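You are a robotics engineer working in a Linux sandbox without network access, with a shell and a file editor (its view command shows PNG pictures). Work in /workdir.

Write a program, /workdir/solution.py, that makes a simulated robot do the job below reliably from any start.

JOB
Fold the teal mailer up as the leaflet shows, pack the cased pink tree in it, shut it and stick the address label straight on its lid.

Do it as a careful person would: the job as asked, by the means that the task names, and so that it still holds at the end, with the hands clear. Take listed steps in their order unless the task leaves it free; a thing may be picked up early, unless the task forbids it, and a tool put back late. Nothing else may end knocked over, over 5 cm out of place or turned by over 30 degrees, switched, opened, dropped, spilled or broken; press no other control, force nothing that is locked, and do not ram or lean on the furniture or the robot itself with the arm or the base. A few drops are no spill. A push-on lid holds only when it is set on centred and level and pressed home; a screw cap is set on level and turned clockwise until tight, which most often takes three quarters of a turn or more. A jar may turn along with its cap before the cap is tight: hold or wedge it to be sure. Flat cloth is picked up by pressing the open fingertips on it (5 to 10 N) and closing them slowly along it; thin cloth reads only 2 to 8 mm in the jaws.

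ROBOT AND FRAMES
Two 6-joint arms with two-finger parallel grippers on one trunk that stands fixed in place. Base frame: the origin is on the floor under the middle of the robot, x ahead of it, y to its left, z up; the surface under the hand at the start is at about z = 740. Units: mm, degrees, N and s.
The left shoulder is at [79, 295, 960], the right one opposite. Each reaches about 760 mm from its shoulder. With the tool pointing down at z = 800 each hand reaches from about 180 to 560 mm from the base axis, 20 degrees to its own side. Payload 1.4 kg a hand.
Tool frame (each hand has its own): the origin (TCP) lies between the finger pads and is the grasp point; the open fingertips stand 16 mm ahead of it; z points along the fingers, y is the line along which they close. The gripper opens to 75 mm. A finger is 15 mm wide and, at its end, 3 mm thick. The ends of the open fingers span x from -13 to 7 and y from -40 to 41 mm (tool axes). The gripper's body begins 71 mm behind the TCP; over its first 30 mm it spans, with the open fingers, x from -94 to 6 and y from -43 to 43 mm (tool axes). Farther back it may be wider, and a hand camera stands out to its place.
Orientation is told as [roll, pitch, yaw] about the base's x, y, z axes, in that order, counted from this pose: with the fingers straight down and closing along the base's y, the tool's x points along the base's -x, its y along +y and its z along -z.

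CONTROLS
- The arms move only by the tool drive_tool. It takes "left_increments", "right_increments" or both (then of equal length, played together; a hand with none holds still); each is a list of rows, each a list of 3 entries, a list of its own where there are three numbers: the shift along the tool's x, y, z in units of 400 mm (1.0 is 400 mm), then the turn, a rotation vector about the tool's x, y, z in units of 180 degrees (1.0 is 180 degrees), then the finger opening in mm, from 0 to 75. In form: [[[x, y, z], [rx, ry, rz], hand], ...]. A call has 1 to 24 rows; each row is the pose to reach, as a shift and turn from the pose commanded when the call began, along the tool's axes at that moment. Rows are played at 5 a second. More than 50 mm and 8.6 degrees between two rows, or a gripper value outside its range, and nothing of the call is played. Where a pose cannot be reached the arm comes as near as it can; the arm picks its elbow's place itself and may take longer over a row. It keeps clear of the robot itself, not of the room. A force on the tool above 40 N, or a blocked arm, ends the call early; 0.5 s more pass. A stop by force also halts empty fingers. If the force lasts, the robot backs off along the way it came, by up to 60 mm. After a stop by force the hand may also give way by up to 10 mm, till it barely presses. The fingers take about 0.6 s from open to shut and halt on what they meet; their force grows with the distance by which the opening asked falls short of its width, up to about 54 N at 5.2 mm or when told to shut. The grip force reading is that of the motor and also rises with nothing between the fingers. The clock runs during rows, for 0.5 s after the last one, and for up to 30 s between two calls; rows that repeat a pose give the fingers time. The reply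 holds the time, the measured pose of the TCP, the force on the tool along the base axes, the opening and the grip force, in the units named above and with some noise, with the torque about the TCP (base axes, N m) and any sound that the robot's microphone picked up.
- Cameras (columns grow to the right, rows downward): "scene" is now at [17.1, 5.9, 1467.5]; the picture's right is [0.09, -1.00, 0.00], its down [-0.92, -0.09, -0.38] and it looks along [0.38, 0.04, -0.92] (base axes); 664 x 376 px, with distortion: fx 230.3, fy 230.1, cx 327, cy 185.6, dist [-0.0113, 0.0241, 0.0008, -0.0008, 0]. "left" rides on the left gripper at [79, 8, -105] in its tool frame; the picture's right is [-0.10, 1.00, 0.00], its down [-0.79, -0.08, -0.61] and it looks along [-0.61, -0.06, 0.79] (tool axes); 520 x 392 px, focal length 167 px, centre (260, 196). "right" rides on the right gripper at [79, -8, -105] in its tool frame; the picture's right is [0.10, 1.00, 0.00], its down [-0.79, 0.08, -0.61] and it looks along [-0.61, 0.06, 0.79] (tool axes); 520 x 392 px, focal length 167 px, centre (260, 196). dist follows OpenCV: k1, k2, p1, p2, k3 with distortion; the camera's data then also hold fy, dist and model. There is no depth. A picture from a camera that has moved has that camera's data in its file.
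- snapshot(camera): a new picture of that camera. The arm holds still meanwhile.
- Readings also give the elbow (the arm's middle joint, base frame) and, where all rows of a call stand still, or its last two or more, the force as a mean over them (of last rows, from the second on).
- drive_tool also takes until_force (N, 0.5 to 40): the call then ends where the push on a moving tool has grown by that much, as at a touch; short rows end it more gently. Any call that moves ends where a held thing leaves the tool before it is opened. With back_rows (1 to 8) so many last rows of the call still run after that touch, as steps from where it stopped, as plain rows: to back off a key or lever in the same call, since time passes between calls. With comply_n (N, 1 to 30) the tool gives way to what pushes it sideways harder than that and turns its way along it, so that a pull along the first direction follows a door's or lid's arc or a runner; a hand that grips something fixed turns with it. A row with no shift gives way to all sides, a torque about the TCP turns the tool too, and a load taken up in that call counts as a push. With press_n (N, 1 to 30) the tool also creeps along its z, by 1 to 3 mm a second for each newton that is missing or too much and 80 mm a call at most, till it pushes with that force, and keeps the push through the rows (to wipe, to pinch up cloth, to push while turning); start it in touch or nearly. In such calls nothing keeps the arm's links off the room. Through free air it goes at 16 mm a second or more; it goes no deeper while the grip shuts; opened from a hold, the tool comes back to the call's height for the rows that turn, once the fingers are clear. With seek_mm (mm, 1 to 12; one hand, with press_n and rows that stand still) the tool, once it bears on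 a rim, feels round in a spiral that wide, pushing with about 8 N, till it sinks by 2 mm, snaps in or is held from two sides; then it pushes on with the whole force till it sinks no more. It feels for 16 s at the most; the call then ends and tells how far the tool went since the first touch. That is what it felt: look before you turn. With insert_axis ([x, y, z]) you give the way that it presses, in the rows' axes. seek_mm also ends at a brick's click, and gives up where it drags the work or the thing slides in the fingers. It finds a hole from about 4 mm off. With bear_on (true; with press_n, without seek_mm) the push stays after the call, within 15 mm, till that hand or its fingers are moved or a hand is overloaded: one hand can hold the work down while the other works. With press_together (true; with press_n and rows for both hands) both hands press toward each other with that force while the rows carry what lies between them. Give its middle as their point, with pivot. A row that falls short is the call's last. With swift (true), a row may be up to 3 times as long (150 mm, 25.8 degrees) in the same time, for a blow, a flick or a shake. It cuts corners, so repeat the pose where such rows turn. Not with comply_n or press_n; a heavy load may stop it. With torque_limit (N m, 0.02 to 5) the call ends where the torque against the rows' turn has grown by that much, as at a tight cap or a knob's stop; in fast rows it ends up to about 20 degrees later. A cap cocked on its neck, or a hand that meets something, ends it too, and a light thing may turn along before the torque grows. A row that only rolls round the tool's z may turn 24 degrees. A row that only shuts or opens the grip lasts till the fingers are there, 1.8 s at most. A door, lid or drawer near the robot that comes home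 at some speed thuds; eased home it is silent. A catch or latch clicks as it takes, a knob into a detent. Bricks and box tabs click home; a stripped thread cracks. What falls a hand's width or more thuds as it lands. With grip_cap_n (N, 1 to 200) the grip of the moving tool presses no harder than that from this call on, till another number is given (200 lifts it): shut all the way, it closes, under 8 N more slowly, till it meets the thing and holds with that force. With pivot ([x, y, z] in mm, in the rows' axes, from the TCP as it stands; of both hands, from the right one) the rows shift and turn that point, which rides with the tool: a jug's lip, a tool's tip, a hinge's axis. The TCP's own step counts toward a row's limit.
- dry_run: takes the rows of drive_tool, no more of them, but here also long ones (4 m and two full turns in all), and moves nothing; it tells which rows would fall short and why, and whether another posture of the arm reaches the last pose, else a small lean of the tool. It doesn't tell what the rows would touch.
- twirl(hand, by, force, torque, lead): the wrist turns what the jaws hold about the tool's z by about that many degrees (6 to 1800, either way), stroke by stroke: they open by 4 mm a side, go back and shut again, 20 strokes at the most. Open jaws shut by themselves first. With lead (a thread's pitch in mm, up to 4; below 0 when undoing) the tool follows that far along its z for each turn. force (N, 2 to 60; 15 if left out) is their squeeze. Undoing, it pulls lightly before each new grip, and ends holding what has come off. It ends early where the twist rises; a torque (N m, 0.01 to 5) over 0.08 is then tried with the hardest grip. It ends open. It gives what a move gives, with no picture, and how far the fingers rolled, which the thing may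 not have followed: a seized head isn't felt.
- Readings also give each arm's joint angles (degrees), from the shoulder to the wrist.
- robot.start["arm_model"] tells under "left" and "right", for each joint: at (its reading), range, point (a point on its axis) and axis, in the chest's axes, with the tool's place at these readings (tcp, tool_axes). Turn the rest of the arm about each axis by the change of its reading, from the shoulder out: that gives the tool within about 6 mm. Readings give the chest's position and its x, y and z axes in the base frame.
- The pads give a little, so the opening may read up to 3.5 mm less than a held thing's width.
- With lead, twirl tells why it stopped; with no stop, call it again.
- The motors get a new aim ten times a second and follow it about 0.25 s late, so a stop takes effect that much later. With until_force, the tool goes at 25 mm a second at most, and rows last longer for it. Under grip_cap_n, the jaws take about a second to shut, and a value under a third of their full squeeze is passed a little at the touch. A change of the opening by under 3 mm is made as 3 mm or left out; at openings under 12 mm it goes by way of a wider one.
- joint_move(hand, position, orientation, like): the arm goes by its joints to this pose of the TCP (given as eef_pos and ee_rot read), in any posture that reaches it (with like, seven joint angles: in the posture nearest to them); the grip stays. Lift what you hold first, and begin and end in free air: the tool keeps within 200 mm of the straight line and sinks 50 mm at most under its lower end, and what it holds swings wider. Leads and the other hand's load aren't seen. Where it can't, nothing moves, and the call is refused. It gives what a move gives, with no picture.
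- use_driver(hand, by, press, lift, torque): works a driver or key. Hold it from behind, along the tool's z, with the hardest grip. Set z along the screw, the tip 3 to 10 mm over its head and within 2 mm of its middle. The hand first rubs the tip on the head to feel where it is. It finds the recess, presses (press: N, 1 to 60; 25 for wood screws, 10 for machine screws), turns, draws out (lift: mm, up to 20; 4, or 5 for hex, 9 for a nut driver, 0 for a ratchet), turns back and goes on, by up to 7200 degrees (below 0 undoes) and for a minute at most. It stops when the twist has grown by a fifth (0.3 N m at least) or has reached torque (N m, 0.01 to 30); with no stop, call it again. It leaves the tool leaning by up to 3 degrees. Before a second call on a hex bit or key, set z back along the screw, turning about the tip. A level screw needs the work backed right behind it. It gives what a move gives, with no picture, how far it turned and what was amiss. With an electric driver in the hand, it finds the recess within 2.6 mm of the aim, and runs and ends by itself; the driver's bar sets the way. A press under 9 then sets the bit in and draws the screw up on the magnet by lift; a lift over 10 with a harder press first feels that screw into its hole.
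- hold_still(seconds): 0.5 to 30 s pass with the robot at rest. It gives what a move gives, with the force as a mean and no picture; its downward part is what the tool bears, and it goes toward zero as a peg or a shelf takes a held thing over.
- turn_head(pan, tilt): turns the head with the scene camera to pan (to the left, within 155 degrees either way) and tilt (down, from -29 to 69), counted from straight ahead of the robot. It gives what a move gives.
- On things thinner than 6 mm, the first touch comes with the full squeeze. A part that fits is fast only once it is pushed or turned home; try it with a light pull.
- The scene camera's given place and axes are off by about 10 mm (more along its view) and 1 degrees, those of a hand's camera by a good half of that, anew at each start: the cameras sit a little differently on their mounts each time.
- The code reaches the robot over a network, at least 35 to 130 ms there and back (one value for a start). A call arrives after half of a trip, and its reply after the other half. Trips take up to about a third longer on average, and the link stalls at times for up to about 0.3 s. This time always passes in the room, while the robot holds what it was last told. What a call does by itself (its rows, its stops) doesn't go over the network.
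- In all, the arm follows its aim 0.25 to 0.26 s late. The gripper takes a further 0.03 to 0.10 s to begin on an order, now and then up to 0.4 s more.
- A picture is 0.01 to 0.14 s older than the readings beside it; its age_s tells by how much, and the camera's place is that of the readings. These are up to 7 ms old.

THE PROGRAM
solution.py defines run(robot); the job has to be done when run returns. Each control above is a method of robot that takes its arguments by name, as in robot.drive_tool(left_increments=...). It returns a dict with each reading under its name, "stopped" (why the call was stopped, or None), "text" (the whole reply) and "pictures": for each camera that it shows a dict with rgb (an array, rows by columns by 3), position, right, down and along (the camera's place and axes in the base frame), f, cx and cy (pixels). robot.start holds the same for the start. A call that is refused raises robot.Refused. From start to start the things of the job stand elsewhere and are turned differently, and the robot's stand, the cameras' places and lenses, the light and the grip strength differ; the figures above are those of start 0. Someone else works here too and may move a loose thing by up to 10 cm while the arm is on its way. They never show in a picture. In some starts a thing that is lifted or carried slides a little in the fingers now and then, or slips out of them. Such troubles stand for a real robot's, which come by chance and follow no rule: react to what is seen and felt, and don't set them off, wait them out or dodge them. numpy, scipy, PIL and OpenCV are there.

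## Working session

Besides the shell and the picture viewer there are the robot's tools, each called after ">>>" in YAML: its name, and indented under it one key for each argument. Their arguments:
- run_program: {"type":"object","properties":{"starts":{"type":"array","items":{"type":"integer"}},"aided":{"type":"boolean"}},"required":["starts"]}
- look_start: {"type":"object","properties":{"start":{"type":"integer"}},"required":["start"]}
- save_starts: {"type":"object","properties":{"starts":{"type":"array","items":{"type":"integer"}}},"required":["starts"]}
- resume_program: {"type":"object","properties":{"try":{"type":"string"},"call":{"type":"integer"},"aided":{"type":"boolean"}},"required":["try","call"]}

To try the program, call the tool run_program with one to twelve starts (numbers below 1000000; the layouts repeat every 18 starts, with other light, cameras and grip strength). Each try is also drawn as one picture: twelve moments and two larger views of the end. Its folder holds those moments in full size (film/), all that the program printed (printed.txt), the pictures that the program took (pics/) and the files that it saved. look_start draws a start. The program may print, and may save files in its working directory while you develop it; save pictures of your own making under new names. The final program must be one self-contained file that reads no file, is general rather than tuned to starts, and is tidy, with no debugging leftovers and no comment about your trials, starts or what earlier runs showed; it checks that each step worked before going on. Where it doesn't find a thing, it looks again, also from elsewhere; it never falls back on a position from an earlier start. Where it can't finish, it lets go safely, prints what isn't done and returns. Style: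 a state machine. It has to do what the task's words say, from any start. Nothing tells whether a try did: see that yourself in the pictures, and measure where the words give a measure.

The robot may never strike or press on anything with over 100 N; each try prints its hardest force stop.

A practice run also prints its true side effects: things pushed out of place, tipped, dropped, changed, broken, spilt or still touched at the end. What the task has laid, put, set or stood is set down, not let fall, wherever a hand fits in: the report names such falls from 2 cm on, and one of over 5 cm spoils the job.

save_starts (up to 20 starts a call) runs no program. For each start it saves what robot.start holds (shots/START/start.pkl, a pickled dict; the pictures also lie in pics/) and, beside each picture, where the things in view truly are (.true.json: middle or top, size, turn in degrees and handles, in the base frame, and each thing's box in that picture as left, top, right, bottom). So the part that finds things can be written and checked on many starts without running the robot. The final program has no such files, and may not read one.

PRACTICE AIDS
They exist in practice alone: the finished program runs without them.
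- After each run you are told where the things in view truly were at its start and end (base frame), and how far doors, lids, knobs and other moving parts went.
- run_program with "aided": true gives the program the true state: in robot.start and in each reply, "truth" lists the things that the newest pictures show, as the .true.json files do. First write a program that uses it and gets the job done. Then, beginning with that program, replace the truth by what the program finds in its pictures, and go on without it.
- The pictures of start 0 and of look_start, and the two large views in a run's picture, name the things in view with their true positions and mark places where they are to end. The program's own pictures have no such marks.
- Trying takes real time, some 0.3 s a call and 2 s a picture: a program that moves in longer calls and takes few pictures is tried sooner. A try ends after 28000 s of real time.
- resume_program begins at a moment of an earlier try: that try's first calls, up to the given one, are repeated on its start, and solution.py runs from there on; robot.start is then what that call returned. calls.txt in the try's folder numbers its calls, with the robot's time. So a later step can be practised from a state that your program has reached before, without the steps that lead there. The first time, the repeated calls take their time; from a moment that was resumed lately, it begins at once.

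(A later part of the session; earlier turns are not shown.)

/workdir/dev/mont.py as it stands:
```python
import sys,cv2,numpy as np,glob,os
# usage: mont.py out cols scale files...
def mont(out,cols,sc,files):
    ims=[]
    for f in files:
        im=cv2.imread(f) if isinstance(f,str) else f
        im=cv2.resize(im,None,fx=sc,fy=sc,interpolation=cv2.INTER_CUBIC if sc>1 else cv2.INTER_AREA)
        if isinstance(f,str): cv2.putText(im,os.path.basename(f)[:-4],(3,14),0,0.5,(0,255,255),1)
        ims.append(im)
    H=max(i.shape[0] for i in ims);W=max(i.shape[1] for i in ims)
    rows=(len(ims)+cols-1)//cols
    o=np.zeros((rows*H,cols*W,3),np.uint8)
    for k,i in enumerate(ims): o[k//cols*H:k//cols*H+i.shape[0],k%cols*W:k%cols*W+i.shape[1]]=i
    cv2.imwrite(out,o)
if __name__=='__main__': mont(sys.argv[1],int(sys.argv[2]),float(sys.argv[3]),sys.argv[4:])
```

```bash
cd /workdir; sed -n 30,41p runs/118_start145/printed.txt | cut -c1-260; awk '$1>=495 && $1<=560' runs/118_start145/log.txt | grep -v "^[0-9]* [lr] " | cut -c1-260;  awk '$1>=546 && $1<=560' runs/118_start145/log.txt | cut -c1-160; sed -n 140,312p src/c_sight.py
```

```text
  advance 435 6 True [440.  40. -20.] 37s
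  use rr 2 [[15, 20, 50], [-15, -10, 40]] hold bottom 64 6 at [440.  37. -20.] 53s
422-472 [11] fold in the right back ear: True | front ?/81 Rbear ?/80 Rinner 24/26 | box 447 35 -20 est 440 38 -20 121s 464M
  use rr 2 [[150, 10, -30], [150, -40, -40]] hold bottom 64 6 at [440.  38. -20.] 2s
472-500 [12] fold in the right front ear: True | front ?/77 Lfear 75/75 Rfear ?/76 | box 447 35 -20 est 440 38 -20 70s 464M
  use ll 3 [[0, -22, -58], [0, -22, 2]] hold front 26 6 at [440.  38. -20.] 0s
500-546 [13] crease the top of the left side: True | front ?/81 Lbear ?/75 Louter ?/24 Ltop ?/26 Linner 14/47 | box 455 34 -21 est 447 36 -20 165s 464M
  use ll 5 [[0, -40, -42], [0, -40, 0]] hold left back ear 26 -0 at [447.  36. -20.] 0s
   fit 569 left 0.23 74
  STOP 578 stopped in row 8 (left hand): the held thing left the tool; the commanded pose is now the measured one
546-588 [14] close the left side: TROUBLE | back ?/90 Lbear 88/78 Louter 42/57 Ltop 74/26 Linner 24/47 Rfear 75/77 Rbear 88/78 | box 435 19 -10 est 447 36 -20 113s 464M
close the left side: the side is jammed
500 LOOK scene left right 0.91 1310 4.5s front ?/77 back ?/61 Lfear 75/75 Lbear ?/76 Linner 25/25 Lwing ?/4 Rfear ?/76 Rbear ?/80 Rinner ?/25 box 440 38 -20
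503 LOOK right 0.76 198 0.2s front 77/77 back 60/60 Lfear 75/75 Lbear 76/76 Linner ?/25 Lwing ?/4 Rfear 76/77 Rbear 76/78 Rinner 24/25 box 439 38 -20
513 LOOK left 0.82 308 0.2s front 90/91 back 60/60 Lfear 75/75 Lbear ?/76 Linner 25/26 Lwing ?/4 Rfear 76/77 Rbear 76/78 Rinner 24/25 box 440 38 -20
520 LOOK left 0.86 320 0.2s front 90/91 back 60/61 Lfear 75/75 Lbear 76/75 Linner 25/26 Lwing ?/3 Rfear 76/77 Rbear 76/78 Rinner 24/25 box 440 38 -20
538 LOOK left 0.79 354 1.8s front 90/90 back 60/60 Lfear 83/76 Lbear 76/75 Louter 26/26 Ltop 57/52 Linner 14/19 Lwing ?/3 Rfear 76/77 Rbear 76/78 Rinner 24/25 box 443 35 -20
546 LOOK scene left right 0.88 1305 5.4s front ?/81 back ?/61 Lfear ?/74 Lbear ?/75 Louter ?/24 Ltop ?/26 Linner 14/47 Lwing ?/3 Rfear ?/77 Rbear ?/79 Rinner 24/26 box 447 36 -20
548 LOOK right 0.86 268 0.2s front 81/82 back 60/60 Lfear 75/74 Lbear 76/76 Louter ?/24 Ltop ?/26 Linner ?/46 Lwing ?/4 Rfear 76/77 Rbear 76/77 Rinner 24/26 box 447 36 -20
556 LOOK left 0.74 276 0.3s front ?/83 back 60/60 Lfear 75/75 Lbear 76/78 Louter 22/24 Ltop 57/26 Linner 14/47 Lwing ?/4 Rfear 76/77 Rbear 78/78 Rinner 24/28 box 447 36 -20
546 LOOK scene left right 0.88 1305 5.4s front ?/81 back ?/61 Lfear ?/74 Lbear ?/75 Louter ?/24 Ltop ?/26 Linner 14/47 Lwing ?/3 Rfear ?/77 Rbear ?/79 Rinner 24
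547 r [35.1 -99.9 100.8] err [4.6 -0.9 -2.2] rot [-0 -0 -0] F [-5 -4 -0] gap 26>26.4 0N travel<approach
548 LOOK right 0.86 268 0.2s front 81/82 back 60/60 Lfear 75/74 Lbear 76/76 Louter ?/24 Ltop ?/26 Linner ?/46 Lwing ?/4 Rfear 76/77 Rbear 76/77 Rinner 24/26 box
549 r [34.7 -103.3 98.0] err [3.1 -2.1 -4.9] rot [-0 0 -0] F [-7 -7 1] gap 26>26.4 0N settle<approach
550 r [33.5 -101.6 103.2] err [1.9 -0.3 0.3] rot [0 0 -0] F [-9 -9 0] gap 26>26.4 0N settle<approach
551 r [47.2 -95.2 56.9] err [2.2 -1.3 -3.8] rot [-0 0 -0] F [-4 -4 0] gap 26>26.4 0N take_card<hold
552 r [48.3 -93.9 57.6] err [3.3 0.1 -3.0] rot [-0 0 -0] F [-6 -7 0] gap 12>12.4 0N take_card<hold
553 r [48.6 -93.8 57.2] err [3.6 0.2 -3.4] rot [-0 -0 -0] F [-4 -4 1] gap 0>2.2 45N take_card<hold
554 l [1.6 164.1 95.0] err [2.1 4.4 2.6] rot [1 -0 -0] F [-7 -7 -3] gap 24>24.1 0N travel<approach
555 l [1.0 163.0 94.7] err [1.4 3.2 2.2] rot [0 -0 -0] F [-5 -5 -3] gap 75>75.0 0N travel<approach
556 LOOK left 0.74 276 0.3s front ?/83 back 60/60 Lfear 75/75 Lbear 76/78 Louter 22/24 Ltop 57/26 Linner 14/47 Lwing ?/4 Rfear 76/77 Rbear 78/78 Rinner 24/28 bo
557 l [-4.3 178.5 73.6] err [0.8 2.9 0.6] rot [0 0 -0] F [-8 -6 -1] gap 75>75.0 0N settle<approach
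558 l [-5.4 147.4 38.7] err [-0.4 4.5 2.1] rot [1 0 -0] F [-2 -4 -3] gap 75>75.0 0N close_side<fold
559 l [-7.5 143.0 34.6] err [-2.4 0.1 -2.0] rot [-0 0 0] F [0 -4 -3] gap 75>75.0 0N settle<close_side
560 l [-6.0 141.0 36.8] err [-1.0 -1.9 0.2] rot [-0 0 -0] F [1 -3 -3] gap 75>75.0 0N settle<close_side
        nearer = t < depth
        depth[nearer], which[nearer], face[nearer] = t[nearer], i, plane[nearer] < 2
    return depth, which, face


def behind_balls(eye, points, centres, radii):
    rays, offsets = unit(points - eye), centres - eye
    outside = norm(offsets) > radii + 8
    offsets, radii = offsets[outside], radii[outside]
    along = rays @ offsets.T
    return ((along > 0) & (along < norm(points - eye)[:, None] + radii)
            & (norm(offsets) ** 2 - along ** 2 < (radii + 2) ** 2)).any(1)


class Rims:
    """The rims that a camera, posed in the mailer's frame, ought to show: steps from teal to something else,
    and lines where a cut edge looks thin and has teal on both sides."""

    def __init__(self, view, camera, folds, balls):
        self.view, self.camera, self.frames = view, camera, folded(folds)
        eye, M = camera[:3, 3], self.frames[RIM_PANEL]
        middle, face = apply(M, RIM + (0, 0, CARD / 2)), M[:, :3, 2]
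        outward, rays = np.einsum('nij,nj->ni', M[:, :3, :3], RIM_NORMAL), unit(middle - eye)
        tangent = np.cross(face, outward)
        aside = np.cross(tangent, rays)
        u, n, scale = view.across(camera, middle, tangent, unit(aside))
        k = np.flatnonzero(view.shows(u) & (apply(inv(camera), middle)[:, 2] > 20) & (norm(aside) > 0.3))
        k = k[~behind_balls(eye, middle[k], *balls)]
        middle, face, pixel, panel = middle[k], face[k], unit(aside[k]) / scale[k, None], RIM_PANEL[k]
        cut, slant = (outward[k] * rays[k]).sum(1) < 0, (face * unit(pixel)).sum(1)
        sides = np.array([-1, 1])[:, None, None]
        corners = middle + face * CARD / 2 * np.where(cut, sides[..., 0] * np.sign(slant),
                                                      -np.sign((face * rays[k]).sum(1)))[..., None]
        probes = np.stack([corners + 2.2 * sides * pixel, corners - 1.1 * sides * pixel])
        depth, which, teal = (a.reshape(2, 2, -1) for a in first_card(self.frames, eye, probes.reshape(-1, 3)))
        lit, width = teal[0] & ((which[0] == panel) | (depth[0] > 0.99)), cut * abs(slant) * CARD * scale[k]
        line = lit.all(0) & (0.35 < width) & (width < 2) & ~RIM_ON_CREASE[k] & ~RIM_IN_SLOT[k]
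        step = (lit & ~line & (depth[1] > np.where(RIM_ON_CREASE[k], 9, 0.97))
                & (~teal[1] | RIM_IN_SLOT[k] & (scale[k] > 0.6) & (which[0] == panel)))
        chosen = np.vstack([step, line])
        self.points = np.concatenate([corners, middle[None]])[chosen]
        self.normals = np.stack([n[k], -n[k], n[k]])[chosen]
        self.panel, self.is_line = np.tile(panel, (3, 1))[chosen], chosen.nonzero()[0] == 2
        self.pixels = view.project(camera, self.points)

    def jacobian(self, about):
        """Pixels that each sample moves outward as the camera is nudged, and as the creases turn."""
        slope = vec(*[100 * ((self.view.project(self.camera, self.points + 0.01 * e) - self.pixels)
                             * self.normals).sum(1) for e in np.eye(3)])
        creases = [np.cross(self.points - apply(M, panel.pivot), slope) @ (M[:3, :3] @ panel.axis)
                   for panel, M in zip(PANELS, self.frames)]
        return (np.c_[-slope, -np.radians(np.cross(self.points - about, slope))],
                np.radians(vec(*creases)) * RIDES_ON[self.panel])

    def search(self, reach):
        """Offsets to the nearest clear step or line, and where there is one."""
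        if not len(reach):
            return reach, reach > 0
        offsets = np.arange(-np.ceil(reach.max()) - 4, np.ceil(reach.max()) + 4.1, 0.5)
        teal, light = (profiles(image, self.pixels, self.normals, offsets)
                       for image in (self.view.teal, self.view.light))
        share, inside = teal / np.maximum(light, 12), np.roll(teal, 4, 1)
        banks = np.minimum(np.roll(share, 4, 1), np.roll(share, -4, 1))
        outside = np.minimum(np.roll(teal, -2, 1), np.roll(teal, -4, 1))
        lines = self.is_line[:, None]
        signal = np.where(lines, (np.roll(share, 4, 1) + np.roll(share, -4, 1)) / 2 - share, fall(teal))
        strength = np.where(lines, 3 * signal / np.maximum(banks, 0.1), 2 * signal / np.maximum(inside, 1))
        clear = np.where(lines, (banks > 0.4) & (share < 0.88 * banks),
                         (inside > np.maximum(0.4 * np.roll(light, 4, 1), 8)) & (outside < 0.62 * inside))
        clear &= ((signal >= np.roll(signal, 1, 1)) & (signal > np.roll(signal, -1, 1)) & (strength > 0.3)
                  & (abs(offsets) <= reach[:, None]))
        score = clear * np.minimum(strength, 1) * np.exp(-1.4 * (offsets / reach[:, None]) ** 2)
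        return peak(signal, score.argmax(1), offsets), score.max(1) > 0


class Shot:
    """A picture, its camera's pose in the mailer's frame, and balls that hide things; some ride with the camera."""

    def __init__(self, view, camera, centres, radii, riding):
        self.view, self.camera, self.centres, self.radii, self.riding = view, camera, centres, radii, riding
        self.about = apply(camera, (0, 0, 120))
        cells = grid(*2 * [np.arange(-350, 351, 7)], [0])
        pixels = view.project(camera, cells)
        teal = cv2.erode(view.teal / np.maximum(view.light, 20), np.ones((5, 5), np.uint8))
        self.teal = cells[view.shows(pixels) & (apply(inv(camera), cells)[:, 2] > 20)
                          & (sample(teal, pixels[None])[0] > 0.4)]

    def strays(self, change, folds):
        """How much of the teal in the picture these crease angles do not account for."""
        moved = nudge(change, self.about)
        return np.isinf(first_card(folded(folds), (moved @ self.camera)[:3, 3], apply(moved, self.teal))[0]).sum()

    def rims(self, change, folds):
        moved = nudge(change, self.about)
        centres = np.where(self.riding[:, None], apply(moved, self.centres), self.centres)
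        return Rims(self.view, moved @ self.camera, folds, (centres, self.radii))


class Fit:
    """The change of the crease angles and of each camera's pose that best explains the pictures."""

    def __init__(self, shots, folds, prior, rounds=8):
        self.shots, self.change, doubt, known = shots, np.zeros(len(prior)), prior, inv(prior)
        for _ in range(rounds):
            self.folds, self.moves = folds + self.change[:len(folds)], self.change[len(folds):].reshape(-1, 6)
            self.rims = [shot.rims(move, self.folds) for shot, move in zip(shots, self.moves)]
            parts = [rims.jacobian(shot.about + move[:3]) for rims, shot, move in zip(self.rims, shots, self.moves)]
            cameras, creases = zip(*parts)
            J = np.c_[np.vstack(creases), block_diag(*cameras)]
            reach = np.clip(2.5 * np.sqrt((J @ doubt * J).sum(1)), 2, 45)
            reaches = np.split(reach, np.cumsum([len(rims.panel) for rims in self.rims]))
            offset, found = map(np.concatenate, zip(*[rims.search(r) for rims, r in zip(self.rims, reaches)]))
            step = np.zeros(len(prior))
            for narrow in (0.6, 0.36, 0.24, 0.15, 0.12, 0.12):
                width = np.maximum(reach * narrow, 0.6)
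                weight = found / (1 + ((offset - J @ step) / width) ** 2) ** 2 / (4 * width ** 2)
                information = (J.T * weight) @ J + known
                step = np.linalg.solve(information, (J.T * weight) @ offset - known @ self.change)
            self.change, self.spread = self.change + step, inv(information)
            doubt = 3 * self.spread + 0.3 * doubt
        self.panel = np.concatenate([rims.panel for rims in self.rims])
        self.agrees = found & (abs(offset - J @ step) < 1.2)
        self.share, self.merit = self.agrees.sum() / max(len(self.agrees), 1), self.rate(self.agrees, self.folds)
        faint = np.concatenate([rims.is_line for rims in self.rims])
        self.good = self.agrees.sum() > max(30, 1.1 * np.where(faint, 0.3, 1) @ ~self.agrees)

    def rate(self, agrees, folds):
        strays = sum(shot.strays(move, folds) for shot, move in zip(self.shots, self.moves))
        return agrees.sum() - 0.7 * (~agrees).sum() - strays

    def suspects(self, loose):
        """Those of the loose creases whose panels are not seen where they should be, the worst first."""
        agree, ought = (np.bincount(self.panel, weights, len(PANELS)) for weights in (self.agrees, None))
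        lack = (0.6 * ought - agree) * loose
        return [i for i in np.argsort(-lack) if lack[i] > 3]

    def scan(self, crease):
        """The angle of one crease at which most rims agree with the pictures."""
        def worth(angle):
            folds = np.where(np.arange(len(PANELS)) == crease, angle, self.folds)
            rims = [shot.rims(move, folds) for shot, move in zip(self.shots, self.moves)]
            return self.rate(np.concatenate([r.search(np.full(len(r.panel), 3.0))[1] for r in rims]), folds)

        return max(np.arange(max(self.folds[crease] - 60, -12), min(self.folds[crease] + 61, 125), 5), key=worth)


def top_view(view, camera, image, cells, height=TABLE):
    """An image laid flat on a level plane, and where the picture covers it."""
    pixels = view.project(camera, vec(cells[..., 0], cells[..., 1], height))
    return sample(image, pixels), view.shows(pixels, 1)


def find_mailer(view, camera, folds, balls, guess=(380, 0, 0), reach=180):
    """Pose of the mailer: its outline, as the camera casts it on the table, is tried at every place and turn."""
    cell, half, eye = 5.0, 70, camera[:3, 3]
    cells = vec(*np.meshgrid(np.arange(-200, 1050, cell), np.arange(-700, 700, cell), indexing='ij'), TABLE)
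    share, covered = top_view(view, camera, view.teal / np.maximum(view.light, 20), cells)
    unseen = ~covered | (cells[..., 0] < 185) | behind_balls(eye, cells.reshape(-1, 3), *balls).reshape(covered.shape)
    evidence = np.where(unseen, 0, np.where(share > 0.4, 1, -1)).astype(np.float32)
    frames, best = folded(folds), (-np.inf, guess)
    for turns in (np.arange(-reach, reach, 4), np.arange(-8, 9, 2)):
        x, y, middle = best[1]
        for yaw in middle + turns:
            stencil = np.zeros(2 * [2 * half + 1], np.uint8)
            for panel, M in zip(PANELS, on_table(x, y, yaw) @ frames):
                rays = carry(M, panel.corners) - eye
                corners = (eye + rays * (TABLE - eye[2]) / rays[:, 2:] - (x, y, 0))[:, 1::-1] / cell + half
                cv2.fillConvexPoly(stencil, np.rint(16 * corners).astype(np.int32), 1, shift=4)
            stencil = 2.0 * stencil - cv2.dilate(stencil, np.ones((7, 7), np.uint8))
            score = cv2.matchTemplate(evidence, stencil.astype(np.float32), cv2.TM_CCORR) / abs(stencil).sum()
            i, j = np.unravel_index(score.argmax(), score.shape)
            best = max(best, (score[i, j], np.r_[cells[i + half, j + half, :2], yaw]), key=lambda b: b[0])
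    return on_table(*best[1])
```

```bash
cd /workdir; grep -n "close the\|press the .* side" runs/118_start131/printed.txt runs/118_start158/printed.txt | cut -c1-250; for s in 131 158; do grep LOOK runs/118_start$s/log.txt | awk '{n=0; for(i=3;i<=6;i++) if ($i ~ /^0\.[0-9]+$/) {n=$i; break}; if (n<0.62) print}' | cut -c1-230; echo; done
```

```text
runs/118_start131/printed.txt:58:751-821 [14] close the left side: False | back ?/87 Lfear ?/87 Lbear ?/86 Louter ?/90 Ltop ?/80 Linner ?/44 Rfear ?/74 Rbear ?/93 | box 412 -141 -30 est 409 -138 -30 248s 472M
runs/118_start131/printed.txt:60:821-890 [14] close the left side: False | front ?/88 Rbear ?/78 | box 406 -136 -29 est 403 -133 -29 284s 472M
runs/118_start131/printed.txt:65:890-962 [14] close the left side: True | Lbear ?/89 Linner ?/100 | box 500 -41 -21 est 497 -40 -20 227s 472M
runs/118_start131/printed.txt:72:1026-1077 [17] close the right side: True | Rfear ?/89 Rbear ?/90 Router ?/89 Rtop ?/80 Rinner ?/100 | box 409 91 9 est 406 94 10 191s 472M
runs/118_start158/printed.txt:45:594-665 [14] close the left side: True | back ?/93 lid ?/-3 Lfear ?/96 Lbear ?/91 Louter ?/95 Ltop ?/80 Linner ?/100 Rfear 75/76 Rwing 5/5 | box 427 -39 14 est 420 -47 13 231s 470M
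runs/118_start158/printed.txt:48:665-678 [15] press the left side home: True | front ?/89 back ?/86 Lfear ?/90 Louter ?/90 | box 427 -39 14 est 420 -47 13 24s 470M
runs/118_start158/printed.txt:53:719-772 [17] close the right side: True | Rfear 90/89 Rbear ?/89 Router 90/90 Rtop 80/80 Rinner ?/100 | box 421 -45 12 est 413 -51 11 170s 470M
813 LOOK left 0.56 175 4.0s front ?/83 back 91/90 Lfear ?/88 Lbear ?/90 Louter ?/89 Ltop 71/80 Linner 108/100 Lwing 5/8 Rfear 73/99 Rbear 78/103 Rinner 23/34 box 408 -139 -30

857 LOOK left 0.20 10 0.6s front 90/89 back 85/86 Lfear ?/90 Lbear 90/90 Louter ?/89 Ltop 80/80 Linner 99/100 Rfear ?/89 Rbear ?/89 Router 90/89 Rtop 80/80 Rinner 100/100 Rwing 2/5 box 339 49 20
931 LOOK right 0.60 114 1.0s front ?/89 back 85/86 lid -1/-3 tuck 66/68 Lfear ?/90 Lbear 90/90 Louter ?/89 Ltop 80/80 Linner ?/100 Lwing 85/89 Rfear 90/89 Rbear 90/89 Router 90/89 Rtop 80/80 Rinner 100/100 Rwing 4/4 box 340 43 21
958 LOOK left 0.58 85 0.8s front 90/89 back 85/86 tuck 66/66 Lfear ?/90 Lbear ?/90 Louter ?/89 Ltop 80/80 Linner 99/100 Lwing ?/89 Rfear 90/89 Rbear 90/89 Router 90/89 Rtop 80/80 Rinner 100/100 Rwing 88/89 box 339 43 21
```

```bash
cd /workdir; ls runs/118_start145/pics | grep -E "^0?5[4-9]" | grep png; ls runs/118_start150/pics | grep -E "^0?5[3-5]" | grep png; grep -n "def side_hold" -B2 -A26 src/g_paths.py; grep -n "def front_hold" -B2 -A18 src/g_paths.py; cat dev/t77.py
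```

```text
055_left.png
541_scene.png
542_left.png
543_right.png
546_right.png
556_left.png
563_left.png
582_left.png
588_scene.png
589_left.png
590_right.png
592_right.png
053_left.png
534_left.png
550_left.png
556_scene.png
557_left.png
558_right.png
277-
278-
279:def side_hold(folds, sweep):
280-    """A side only closes over ears that lie level, so a back wall that leans out has to be held up."""
281-    return (ear_hold if folds[INDEX['back']] < 74 else front_hold)(folds, sweep)
282-
283-
284-def fingertip_hold(folds, sweep, gap=0, press=15):
285-    """Fingertips press on a panel that lies flat. Only spread ones keep the mailer from turning."""
286-    points, moves = [(0, -45, CARD), (0, 45, CARD)], sweep.moves
287-    for side, s in SIDE.items():
288-        if folds[INDEX[f'{side} outer']] < 8 and not moves[INDEX[f'{side} inner']]:
289-            points += [(x, y * s, CARD) for x, y in ((-20, 115), (20, 115), (0, 112), (0, 132), (-15, 137))]
290-    touching = [p.name for p, m, angle in zip(PANELS, moves, folds)
291-                if not m and angle < 8 and p.name.endswith(('bottom', 'outer'))]
292-    return hold_path(folds, points, touching, press, sweep=sweep, gap=gap)
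293-
294-
295-def case_path(folds, origin, target):
296-    """The hand comes down on the tree's case, and sets it down elsewhere. Its pitch stays as it is;
297-    a roll or a skew that it needs for reach goes, since the case settles between the pads."""
298-    flip, pitch, roll, along, skew, turn = choices((0, 180), np.arange(-40, 41, 10), (0, -12, 12, -22, 22, -30, 30),
299-                                                   (0, -18, 18), (0, -12, 12), (0, 180))
300-    middle = vec(along, 0, 25 + abs(roll) / 5)
301-    take = origin @ posed(middle, flip + skew, pitch, roll, at=PAD)
302-    put = target @ spin(0, 0, turn) @ posed(middle, flip, pitch, at=PAD)
303-    return Path([(take @ shift(0, 0, -70), 75, folds), (take, 75, folds), (put, 63, folds),
304-                 (shift(0, 0, 75) @ put, 63, folds)],
305-                bias=abs(pitch) / 20 + (abs(roll) + abs(along) / 2 + abs(skew)) / 3)
261-
262-
263:def front_hold(folds, sweep):
264-    if folds[INDEX['front']] > 60 and not sweep.moves[INDEX['front']]:
265-        return handle_path(folds, press=9, sweep=sweep)
266-
267-
268-@renewable
269-def ear_hold(folds, sweep):
270-    """The hand takes a back ear from above and sets it on the bottom, which brings the back wall upright."""
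271-    flip, pitch = choices((1, -1), np.arange(-64, 65, 8))
272-    upright = creased(folds, back=90)
273-    take, keep = (frame_of('left back ear', state) @ posed(vec(90, 118, CARD / 2), -90 * flip, pitch, -90 * flip)
274-                  for state in (folds, upright))
275-    return Path([(take @ shift(0, 0, -45), 26, folds), (take, 26, folds), (keep, 3, upright)],
276-                ['left back ear'], press=9, sweep=sweep, contact=PAD)
277-
278-
279-def side_hold(folds, sweep):
280-    """A side only closes over ears that lie level, so a back wall that leans out has to be held up."""
281-    return (ear_hold if folds[INDEX['back']] < 74 else front_hold)(folds, sweep)
"side closes: state at the look, worst lag in the raise, outcome"
import re,glob,sys
for d in sorted(sum((glob.glob('/workdir/runs/'+p) for p in sys.argv[1:]),[])):
    L=open(d+'/log.txt').read().split('\n'); look='';pre=''; start=0
    for i,l in enumerate(L):
        if l.startswith('##'):
            if re.search(r'close the \w+ side',l):
                S='L' if 'left' in l else 'R'; h=S.lower(); seg=L[start:i]
                k=next((j for j,x in enumerate(seg) if 'close_side' in x),None)
                if k is not None:
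                    looks=[x for x in L[:start+k] if 'LOOK' in x]
                    sc=[x for x in looks if 'scene' in x][-1]
                    g=lambda t:' '.join(re.findall(r'((?:'+S+r'(?:outer|top|inner|bear|fear)|back) \S+)',t)).replace(S,'')
                    errs=[abs(float(re.search(r'err \[(.*?)\]',x)[1].split()[1])) for x in seg if f' {h} [' in x and 'strive<close' in x]
                    print(d.split('/')[-1].replace('start',''),seg[k].split()[0],S,'back0',*re.findall(r'back (\S+)',sc),'|',g(looks[-1]),'| err',max(errs,default=0),len(errs),l.split()[-1])
            start=i+1
```

```bash
cd /workdir; P=runs/118_start145/pics; Q=runs/118_start150/pics; python3 dev/mont.py /tmp/m1.png 3 1.2 $P/556_left.png $P/563_left.png $P/582_left.png $Q/534_left.png $Q/550_left.png $Q/557_left.png; ls $P | grep -E "^5[0-9][0-9]_.*png"|tr '\n' ' '; python3 dev/t77.py '11[2-8]_*' | cut -c1-200
```

```text
508_right.png 512_scene.png 513_left.png 514_right.png 516_left.png 521_right.png 536_right.png 541_scene.png 542_left.png 543_right.png 546_right.png 556_left.png 563_left.png 582_left.png 588_scene.png 589_left.png 590_right.png 592_right.png 112_20 679 L back0 ?/48 | back 89/91 fear 75/77 bear ?/76 outer 17/17 top 57/67 inner 18/7 | err 7.5 7 True
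112_20 744 R back0 ?/87 | back 90/86 fear 74/73 bear 80/83 inner 38/38 | err 4.1 5 False
112_20 827 R back0 ?/89 | back 89/89 fear 78/80 bear 80/82 inner 39/40 | err 2.4 5 False
112_20 897 R back0 ?/89 | back 89/89 fear 26/28 bear 80/84 inner 42/44 | err 3.1 5 False
112_20 986 R back0 ?/89 | back 88/89 fear 24/26 bear 80/81 inner 31/32 | err 3.2 5 False
112_20 1055 R back0 ?/89 | back 88/89 fear 24/26 bear 80/81 inner 31/31 | err 2.8 5 False
112_20 1142 R back0 ?/89 | back 88/89 fear 24/25 bear 80/81 inner 31/31 | err 5.8 5 False
112_20 1211 R back0 ?/89 | back 87/89 fear 24/25 bear 80/80 inner 31/32 | err 5.4 5 False
112_20 1299 R back0 ?/89 | back 87/89 fear 24/25 bear 80/82 inner 31/32 | err 3.5 5 False
112_20 1367 R back0 ?/89 | back 87/88 fear 24/25 bear 80/81 inner 31/31 | err 3.7 5 False
112_22 619 L back0 ?/61 | back 88/87 fear ?/83 bear 76/80 outer 19/19 top 57/67 inner 17/6 | err 7.1 7 True
112_22 738 R back0 ?/87 | back 86/87 fear 82/85 bear 77/76 outer 23/25 top 59/67 inner 16/6 | err 3.3 6 TROUBLE
112_22 791 R back0 ?/88 | back 85/88 fear 90/75 bear ?/83 outer 90/91 top 82/80 inner 98/75 | err 2.0 5 True
112_23 548 L back0 ?/72 | back 88/89 fear 74/77 bear ?/77 outer 16/14 top 55/52 inner 20/27 | err 6.2 7 True
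112_23 697 R back0 ?/85 | back 84/85 fear 82/84 bear 77/80 outer 27/28 top 53/52 inner 18/20 | err 3.1 6 True
112_26 530 L back0 ?/58 | back 90/86 fear 75/82 bear 71/72 outer 8/8 top 51/52 inner 20/19 | err 42.6 8 TROUBLE
112_26 576 L back0 ?/63 | back 91/90 fear 75/78 bear ?/71 outer 4/2 top 52/52 inner 26/26 | err 44.8 9 False
112_26 673 L back0 ?/69 | back 88/91 fear 77/93 outer 47/-3 top 47/66 inner 64/72 | err 3.6 7 False
112_26 745 L back0 ?/71 | back 90/92 fear 76/87 bear ?/81 outer 47/48 top 47/66 inner 64/49 | err 4.5 5 False
112_26 833 L back0 ?/68 | back 89/99 fear 77/95 bear ?/-12 outer 47/19 top 46/66 inner 64/57 | err 5.4 6 True
112_26 921 L back0 ?/68 | back 89/90 fear 75/80 bear ?/84 outer 47/51 top 42/66 inner 69/45 | err 2.7 7 False
112_26 1014 L back0 ?/67 | back 89/84 fear ?/83 bear 86/0 outer 47/14 top 45/66 inner 63/50 | err 2.1 7 False
112_26 1083 L back0 ?/70 | back 90/90 fear 78/68 bear ?/104 outer 47/49 top 46/66 inner 64/52 | err 5.3 5 False
112_26 1168 L back0 ?/69 | back 90/91 fear 77/87 bear ?/74 outer 47/47 top 46/66 inner 64/43 | err 4.0 7 True
112_26 1255 L back0 ?/68 | back 90/92 fear 76/84 bear ?/86 outer 51/51 top 44/66 inner 68/44 | err 4.8 5 True
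112_26 1404 R back0 ?/86 | back 83/86 fear 71/71 bear 70/69 outer 9/7 top 60/52 inner 19/31 | err 45.4 6 True
112_28 518 L back0 ?/65 | back ?/88 fear 81/81 bear 74/74 outer 16/16 top 60/67 inner 16/8 | err 11.3 7 True
112_28 658 R back0 ?/87 | back 86/87 fear 81/94 bear 76/77 outer 25/27 top 56/67 inner 13/1 | err 5.7 6 True
112_54 547 L back0 ?/55 | back 89/89 fear 80/84 bear 75/76 outer 16/14 top 53/67 inner 20/5 | err 8.5 8 True
112_54 666 R back0 ?/86 | back 86/86 fear 80/85 bear 77/78 outer 20/20 top 56/67 inner 17/6 | err 1.6 5 True
112_70 690 L back0 ?/56 | back 88/87 fear 76/87 bear ?/77 outer 19/20 top 58/52 inner 15/20 | err 7.1 8 True
112_70 810 R back0 ?/87 | back 84/87 fear 82/88 bear 76/82 outer 24/25 top 56/26 inner 14/47 | err 2.9 6 True
112_97 709 L back0 ?/62 | back 89/87 fear 78/81 bear ?/76 outer 16/16 top 60/67 inner 14/6 | err 12.2 8 TROUBLE
112_97 831 R back0 ?/87 | back 84/87 fear 84/94 bear 74/77 outer 26/28 top 56/67 inner 15/3 | err 3.2 5 True
113_45 801 L back0 ?/63 | back 61/60 fear 81/86 bear 76/76 outer 24/24 top 55/52 inner 15/18 | err 2.2 5 True
113_45 933 R back0 ?/87 | back 85/87 fear 84/97 bear 75/71 outer 26/28 top 60/67 inner 14/7 | err 2.6 5 True
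113_47 525 L back0 ?/53 | back 52/53 fear 76/77 bear 75/75 outer 27/26 top 57/67 inner 14/5 | err 2.8 5 True
113_47 672 R back0 ?/85 | back 84/85 fear 81/82 bear 77/78 outer 24/25 top 54/52 inner 13/14 | err 2.7 6 True
113_48 617 L back0 ?/63 | back 61/59 fear 81/79 bear 76/79 outer 23/22 top 60/67 inner 17/10 | err 20.0 6 True
113_48 766 R back0 ?/85 | back 84/85 fear 84/91 bear 75/76 outer 26/25 top 50/67 inner 20/2 | err 4.6 6 True
113_49 580 L back0 ?/62 | back 61/62 fear 80/80 bear 75/75 outer 24/23 top 58/67 inner 17/9 | err 1.8 5 True
113_49 701 R back0 ?/87 | back 85/87 fear 83/88 bear 76/78 outer 22/21 top 42/67 inner 20/-3 | err 3.4 6 TrueTraceback (most recent call last):
  File "/workdir/dev/t77.py", line 4, in <module>
    L=open(d+'/log.txt').read().split('\n'); look='';pre=''; start=0
      ~~~~^^^^^^^^^^^^^^
FileNotFoundError: [Errno 2] No such file or directory: '/workdir/runs/114_start115/log.txt'
```

View /tmp/m1.png

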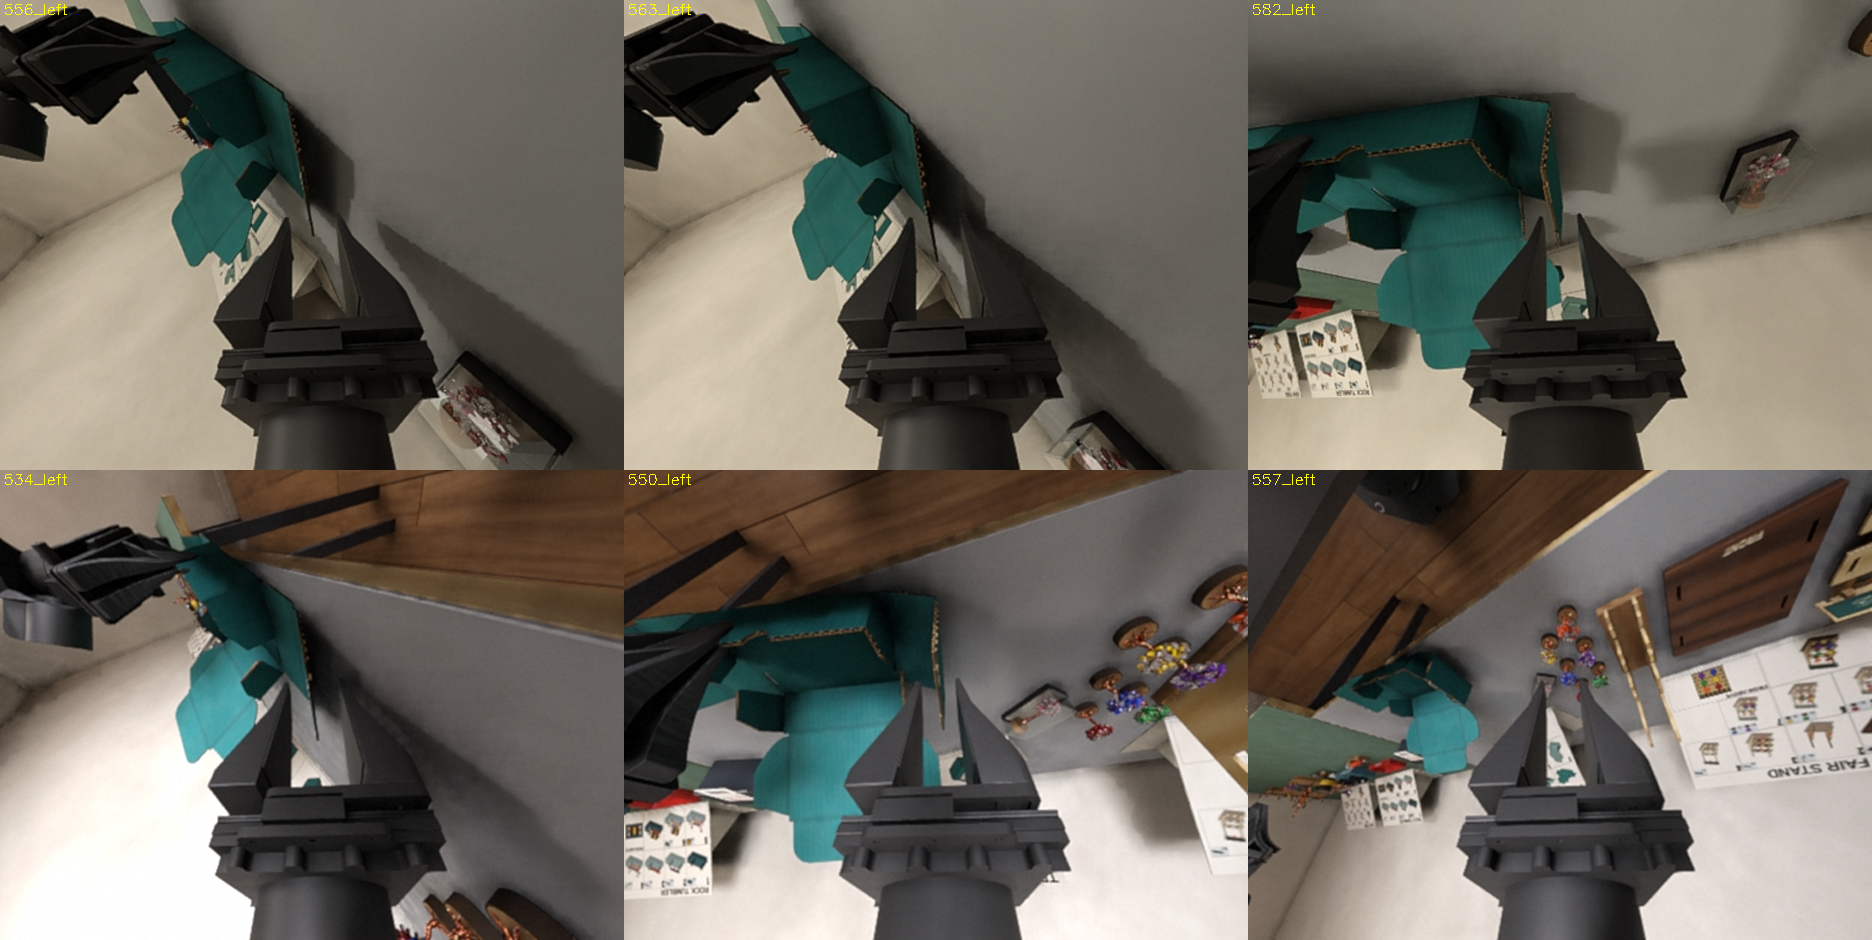

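```bash
cd /workdir; cat dev/job.py; ls runs/118_start145 | head -50
```

```text
"logging wrapper round the whole job"
from h import *
import h, l_job, traceback, resource
from l_job import *
VERB[0]=0
def ypr(M): return Rotation.from_matrix((M@DOWN)[...,:3,:3]).as_euler('ZXY',degrees=True)[...,[0,2,1]].round().astype(int).tolist()
def mock(b): return getattr(b.robot.r,'mock',0) is True
def wrapm(cls,name,post=None,pre=None):
    f=getattr(cls,name)
    def g(s,*a,**k):
        t=time.time()
        if pre: pre(s,*a)
        r=f(s,*a,**k)
        if post: post(s,r,time.time()-t,*a)
        return r
    setattr(cls,name,g)
wrapm(Mover,'best_spot',lambda s,r,t,*a:print('  spot',SPOTS[r],f'{t:.0f}s'))
wrapm(Mover,'arrange',lambda s,p,t,*a:print('  use',p.hand[0]+p.side[0],f'{p.slack:.0f}',ypr(p.local[[1,-1]]),*(('hold',p.holder.path.touching[0],int(p.holder.path.gaps[0]),f'{p.holder.slack:.0f}') if p.holder else ()),'at',spot(s.belief.box).round(),f'{t:.0f}s'))
wrapm(Mover,'advance',lambda s,r,t,B:print('  advance',s.robot.n,len(B),r,spot(s.belief.box).round(),f'{t:.0f}s'))
wrapm(CaseHandler,'move_case',lambda s,r,t,P:print('  case to',spot(P).round(),s.robot.truth.get('cased pink tree',{}).get('centre')))
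def wrench(b,h,point):
    "force and moment that the tool exerts at a point, from the joints' deflection"
    a=b.arms[h]; L=levers(h,a.q,apply(forward(h,a.q),point)); L2=[levers(h,a.q,apply(forward(h,a.q),point)+1000*e)-L for e in np.eye(3)]
    return np.linalg.solve(np.c_[L,np.stack([L2[1][:,2],L2[2][:,0],L2[0][:,1]],1)],a.load)
def fm(v,d=0): return ' '.join(f'{x:.{d}f}' for x in v)
def st(b,h):
    at=b.arms[h].contact; I=inv(b.belief.box); M=I@b.tool(h); A=I@b.aim(h); w=wrench(b,h,at); R=I[:3,:3]
    return f"{b.robot.n} {h[0]} [{fm(apply(M,at),1)}] err [{fm(apply(M,at)-apply(A,at),1)}] rot [{fm(rotvec(M@inv(A)))}] F [{fm(R@w[:3])}] gap {b.arms[h].gap:.0f}>{b.arms[h].opening} {b.robot.last[h+'_grasp_force']:.0f}N"
def log(*a):
    with open('log.txt','a') as f: print(*a,file=f)
_play=Body.play; WATCH=[]; ECHO=[0]
def play(s,tracks,*a,**k):
    fr=sys._getframe(1); names=[]
    while fr and len(names)<2:
        if fr.f_code.co_name not in ('go','move','trace','grip','follow','braced','g','<lambda>'): names.append(fr.f_code.co_name)
        fr=fr.f_back
    try: return _play(s,tracks,*a,**k)
    finally:
        if not mock(s):
            for h in tracks:
                t=st(s,h)+' '+'<'.join(names); log(t)
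                if ECHO[0] and names[0] not in('travel','settle'): print(t)
            if names[0] not in('travel','settle'):
                for c in WATCH: s.snapshot(c)
Body.play=play
def spy(b,hand,point,direction,dist=(90,130,170),avoid=None):
    "put a hand where its camera sees a point of the mailer from about a direction"
    P=apply(b.belief.box,point); D=unit(b.belief.box[:3,:3]@np.array(direction,float)); rng=np.random.default_rng(0); N=40000
    d=unit(D+.35*rng.normal(size=(N,3))); T=posed((0,0,0),rng.uniform(-180,180,N),rng.uniform(-75,75,N),rng.uniform(-75,75,N))
    C=T@b.arms[hand].mount; r=rng.choice(dist,N); T=shift(P+d*r[:,None]-C[:,:3,3])@T; C=T@b.arms[hand].mount
    u=apply(inv(C),P); x,y=u[:,0]/u[:,2],u[:,1]/u[:,2]; q=b.belief.joints(hand,T)
    k=np.flatnonzero((u[:,2]>0)&(abs(x)<1.2)&(y>-.95)&(y<.6)&((y<-.3)|(abs(x)>.7))&(joint_margin(q)>4))
    cl=b.clearance(hand,q[k],75).min(-1)
    if avoid: cl=np.minimum(cl,(ball_distance(b.belief.balls(hand,q[k],75)[0],*avoid)-RADII).min(-1)-10)
    k=k[cl>12]; k=k[np.argmax(d[k]@D-r[k]/1000)]; print('spy',d[k]@D,r[k]); b.travel(hand,T[k],75)
def line(b):
    R=b.robot; T=R.truth; B=b.belief; out=[]
    tru={short(n):t['now'] for n,t in T.items() if 'now' in t and n in R.fresh}
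    for p,a,l in zip(PANELS,B.folds,B.locked):
        n=short(p.name); t=tru.get(n); old=SEEN.get(n,(0,0))
        if abs(a-old[0])>3 or t is not None and abs(t-old[1])>3: out.append(f"{n} {'?' if t is None else round(t)}/{a:.0f}"); SEEN[n]=(a,old[1] if t is None else t)
    m=T.get('teal mailer') if 'teal mailer' in R.fresh else None
    return ' '.join(out)+(f" | box {m['centre'][0]:.0f} {m['centre'][1]:.0f} {wrap(m['yaw']+90):.0f}"+(f" TILT {m['tilt']}" if m['tilt']>1 else '') if m else ' |')+' est '+' '.join(f'{v:.0f}' for v in spot(B.box))
SEEN={}; STOP=[None]
class Halt(BaseException): pass
def logged(state):
    w=state.work
    def g(b):
        if state.name==STOP[0]: save(b); raise Halt
        n,t=b.robot.n,time.time(); save(b); r='TROUBLE'
        try: r=w(b); return r
        finally:
            log('##',b.robot.n,state.name,r)
            if b.robot.n>n or r is not True: print(f'{n}-{b.robot.n} [{b.index}] {state.name}: {r} |',line(b),f'{time.time()-t:.0f}s {resource.getrusage(0).ru_maxrss>>10}M',flush=True)
    state.work=g
for s in STATES: logged(s)
def save(b):
    if mock(b): return
    R=b.robot; b.robot=None; pickle.dump(b,open(f'ck{R.n}.pkl','wb')); b.robot=R
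def go(b,stop=None):
    STOP[0]=stop
    try: b.run()
    except Halt: print('halt',b.robot.n)
def resume(robot,run,n,index=None,stop=None):
    b=ready(robot,run,n,index); go(b,stop); return b
def ready(robot,run,n,index=None):
    b=load(robot,run,n)
    if run<'096': B=b.belief; B.anchor=B.anchor@nudge(B.x[B.BOX]); B.x[B.BOX]=0
    if not isinstance(b,Job): b.__class__=Job; b.failures=Counter(); b.doubts=[]
    b.failures=Counter(); b.clicked=getattr(b,'clicked',False); b.shunned=[]; b.mishaps=[]; b.redo=set()
    if not hasattr(b.belief,'locked'): b.belief.locked=np.arange(len(PANELS))==0
    for s in SIDE: b.belief.locked[INDEX[s+' top']]=True
    for a in b.arms.values(): a.held=getattr(a,'held',np.zeros((0,4)))
    if getattr(b,'room',None) is None:
        _,name,v,_,_=pickle.load(open(glob.glob(f'/workdir/runs/{run}/scene1.pkl')[0],'rb')); b.room=Room(v,b.camera(name,v))
    if index is not None: b.index=index if isinstance(index,int) else [s.name for s in STATES].index(index)
    if mock(b):
        b.see=lambda n,c:b.room.tree; b.see_case=lambda h,P:P; b.seek=lambda n:True; b.see_label=lambda:b.room.feeder
        b.packed=lambda:b.room.tree is None or norm((inv(b.belief.box)@b.room.tree)[:2,3])<20
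        b.label_on_lid=lambda c=iter([None]+9*[STUCK]):[b.park_both(),next(c)][1]
        f=Hands.close_side; 
        for s in STATES:
            if getattr(s,'act',None) is f: s.act=lambda j,p:f(j,p) or setattr(j,'clicked',True) or True
    return b
def run(robot): go(Job(Logged(robot)))
def pick(robot,*cases):
    "resume whichever of (run, call, index, stop) this try was begun from"
    def off(c):
        v=pickle.load(open(f'/workdir/runs/{c[0]}/fit{c[1]:03d}.pkl','rb'))[2]
        return min(norm(v[k].given[:3,3]-p['position']) for k,p in robot.start['pictures'].items() if k in v)
    c=min(cases,key=off); print('resuming',c,off(c)); return resume(robot,*c)
calls.txt
ck0.pkl
ck1019.pkl
ck1076.pkl
ck1127.pkl
ck1180.pkl
ck1233.pkl
ck1283.pkl
ck1317.pkl
ck16.pkl
ck191.pkl
ck229.pkl
ck267.pkl
ck285.pkl
ck322.pkl
ck360.pkl
ck391.pkl
ck422.pkl
ck43.pkl
ck472.pkl
ck500.pkl
ck546.pkl
ck599.pkl
ck62.pkl
ck695.pkl
ck708.pkl
ck770.pkl
ck803.pkl
ck873.pkl
ck92.pkl
ck928.pkl
ck963.pkl
film
film.png
fit017.jpg
fit017.pkl
fit019.jpg
fit019.pkl
fit021.jpg
fit021.pkl
fit023.jpg
fit023.pkl
fit025.jpg
fit025.pkl
fit027.jpg
fit027.pkl
fit030.jpg
fit030.pkl
fit032.jpg
fit032.pkl
```

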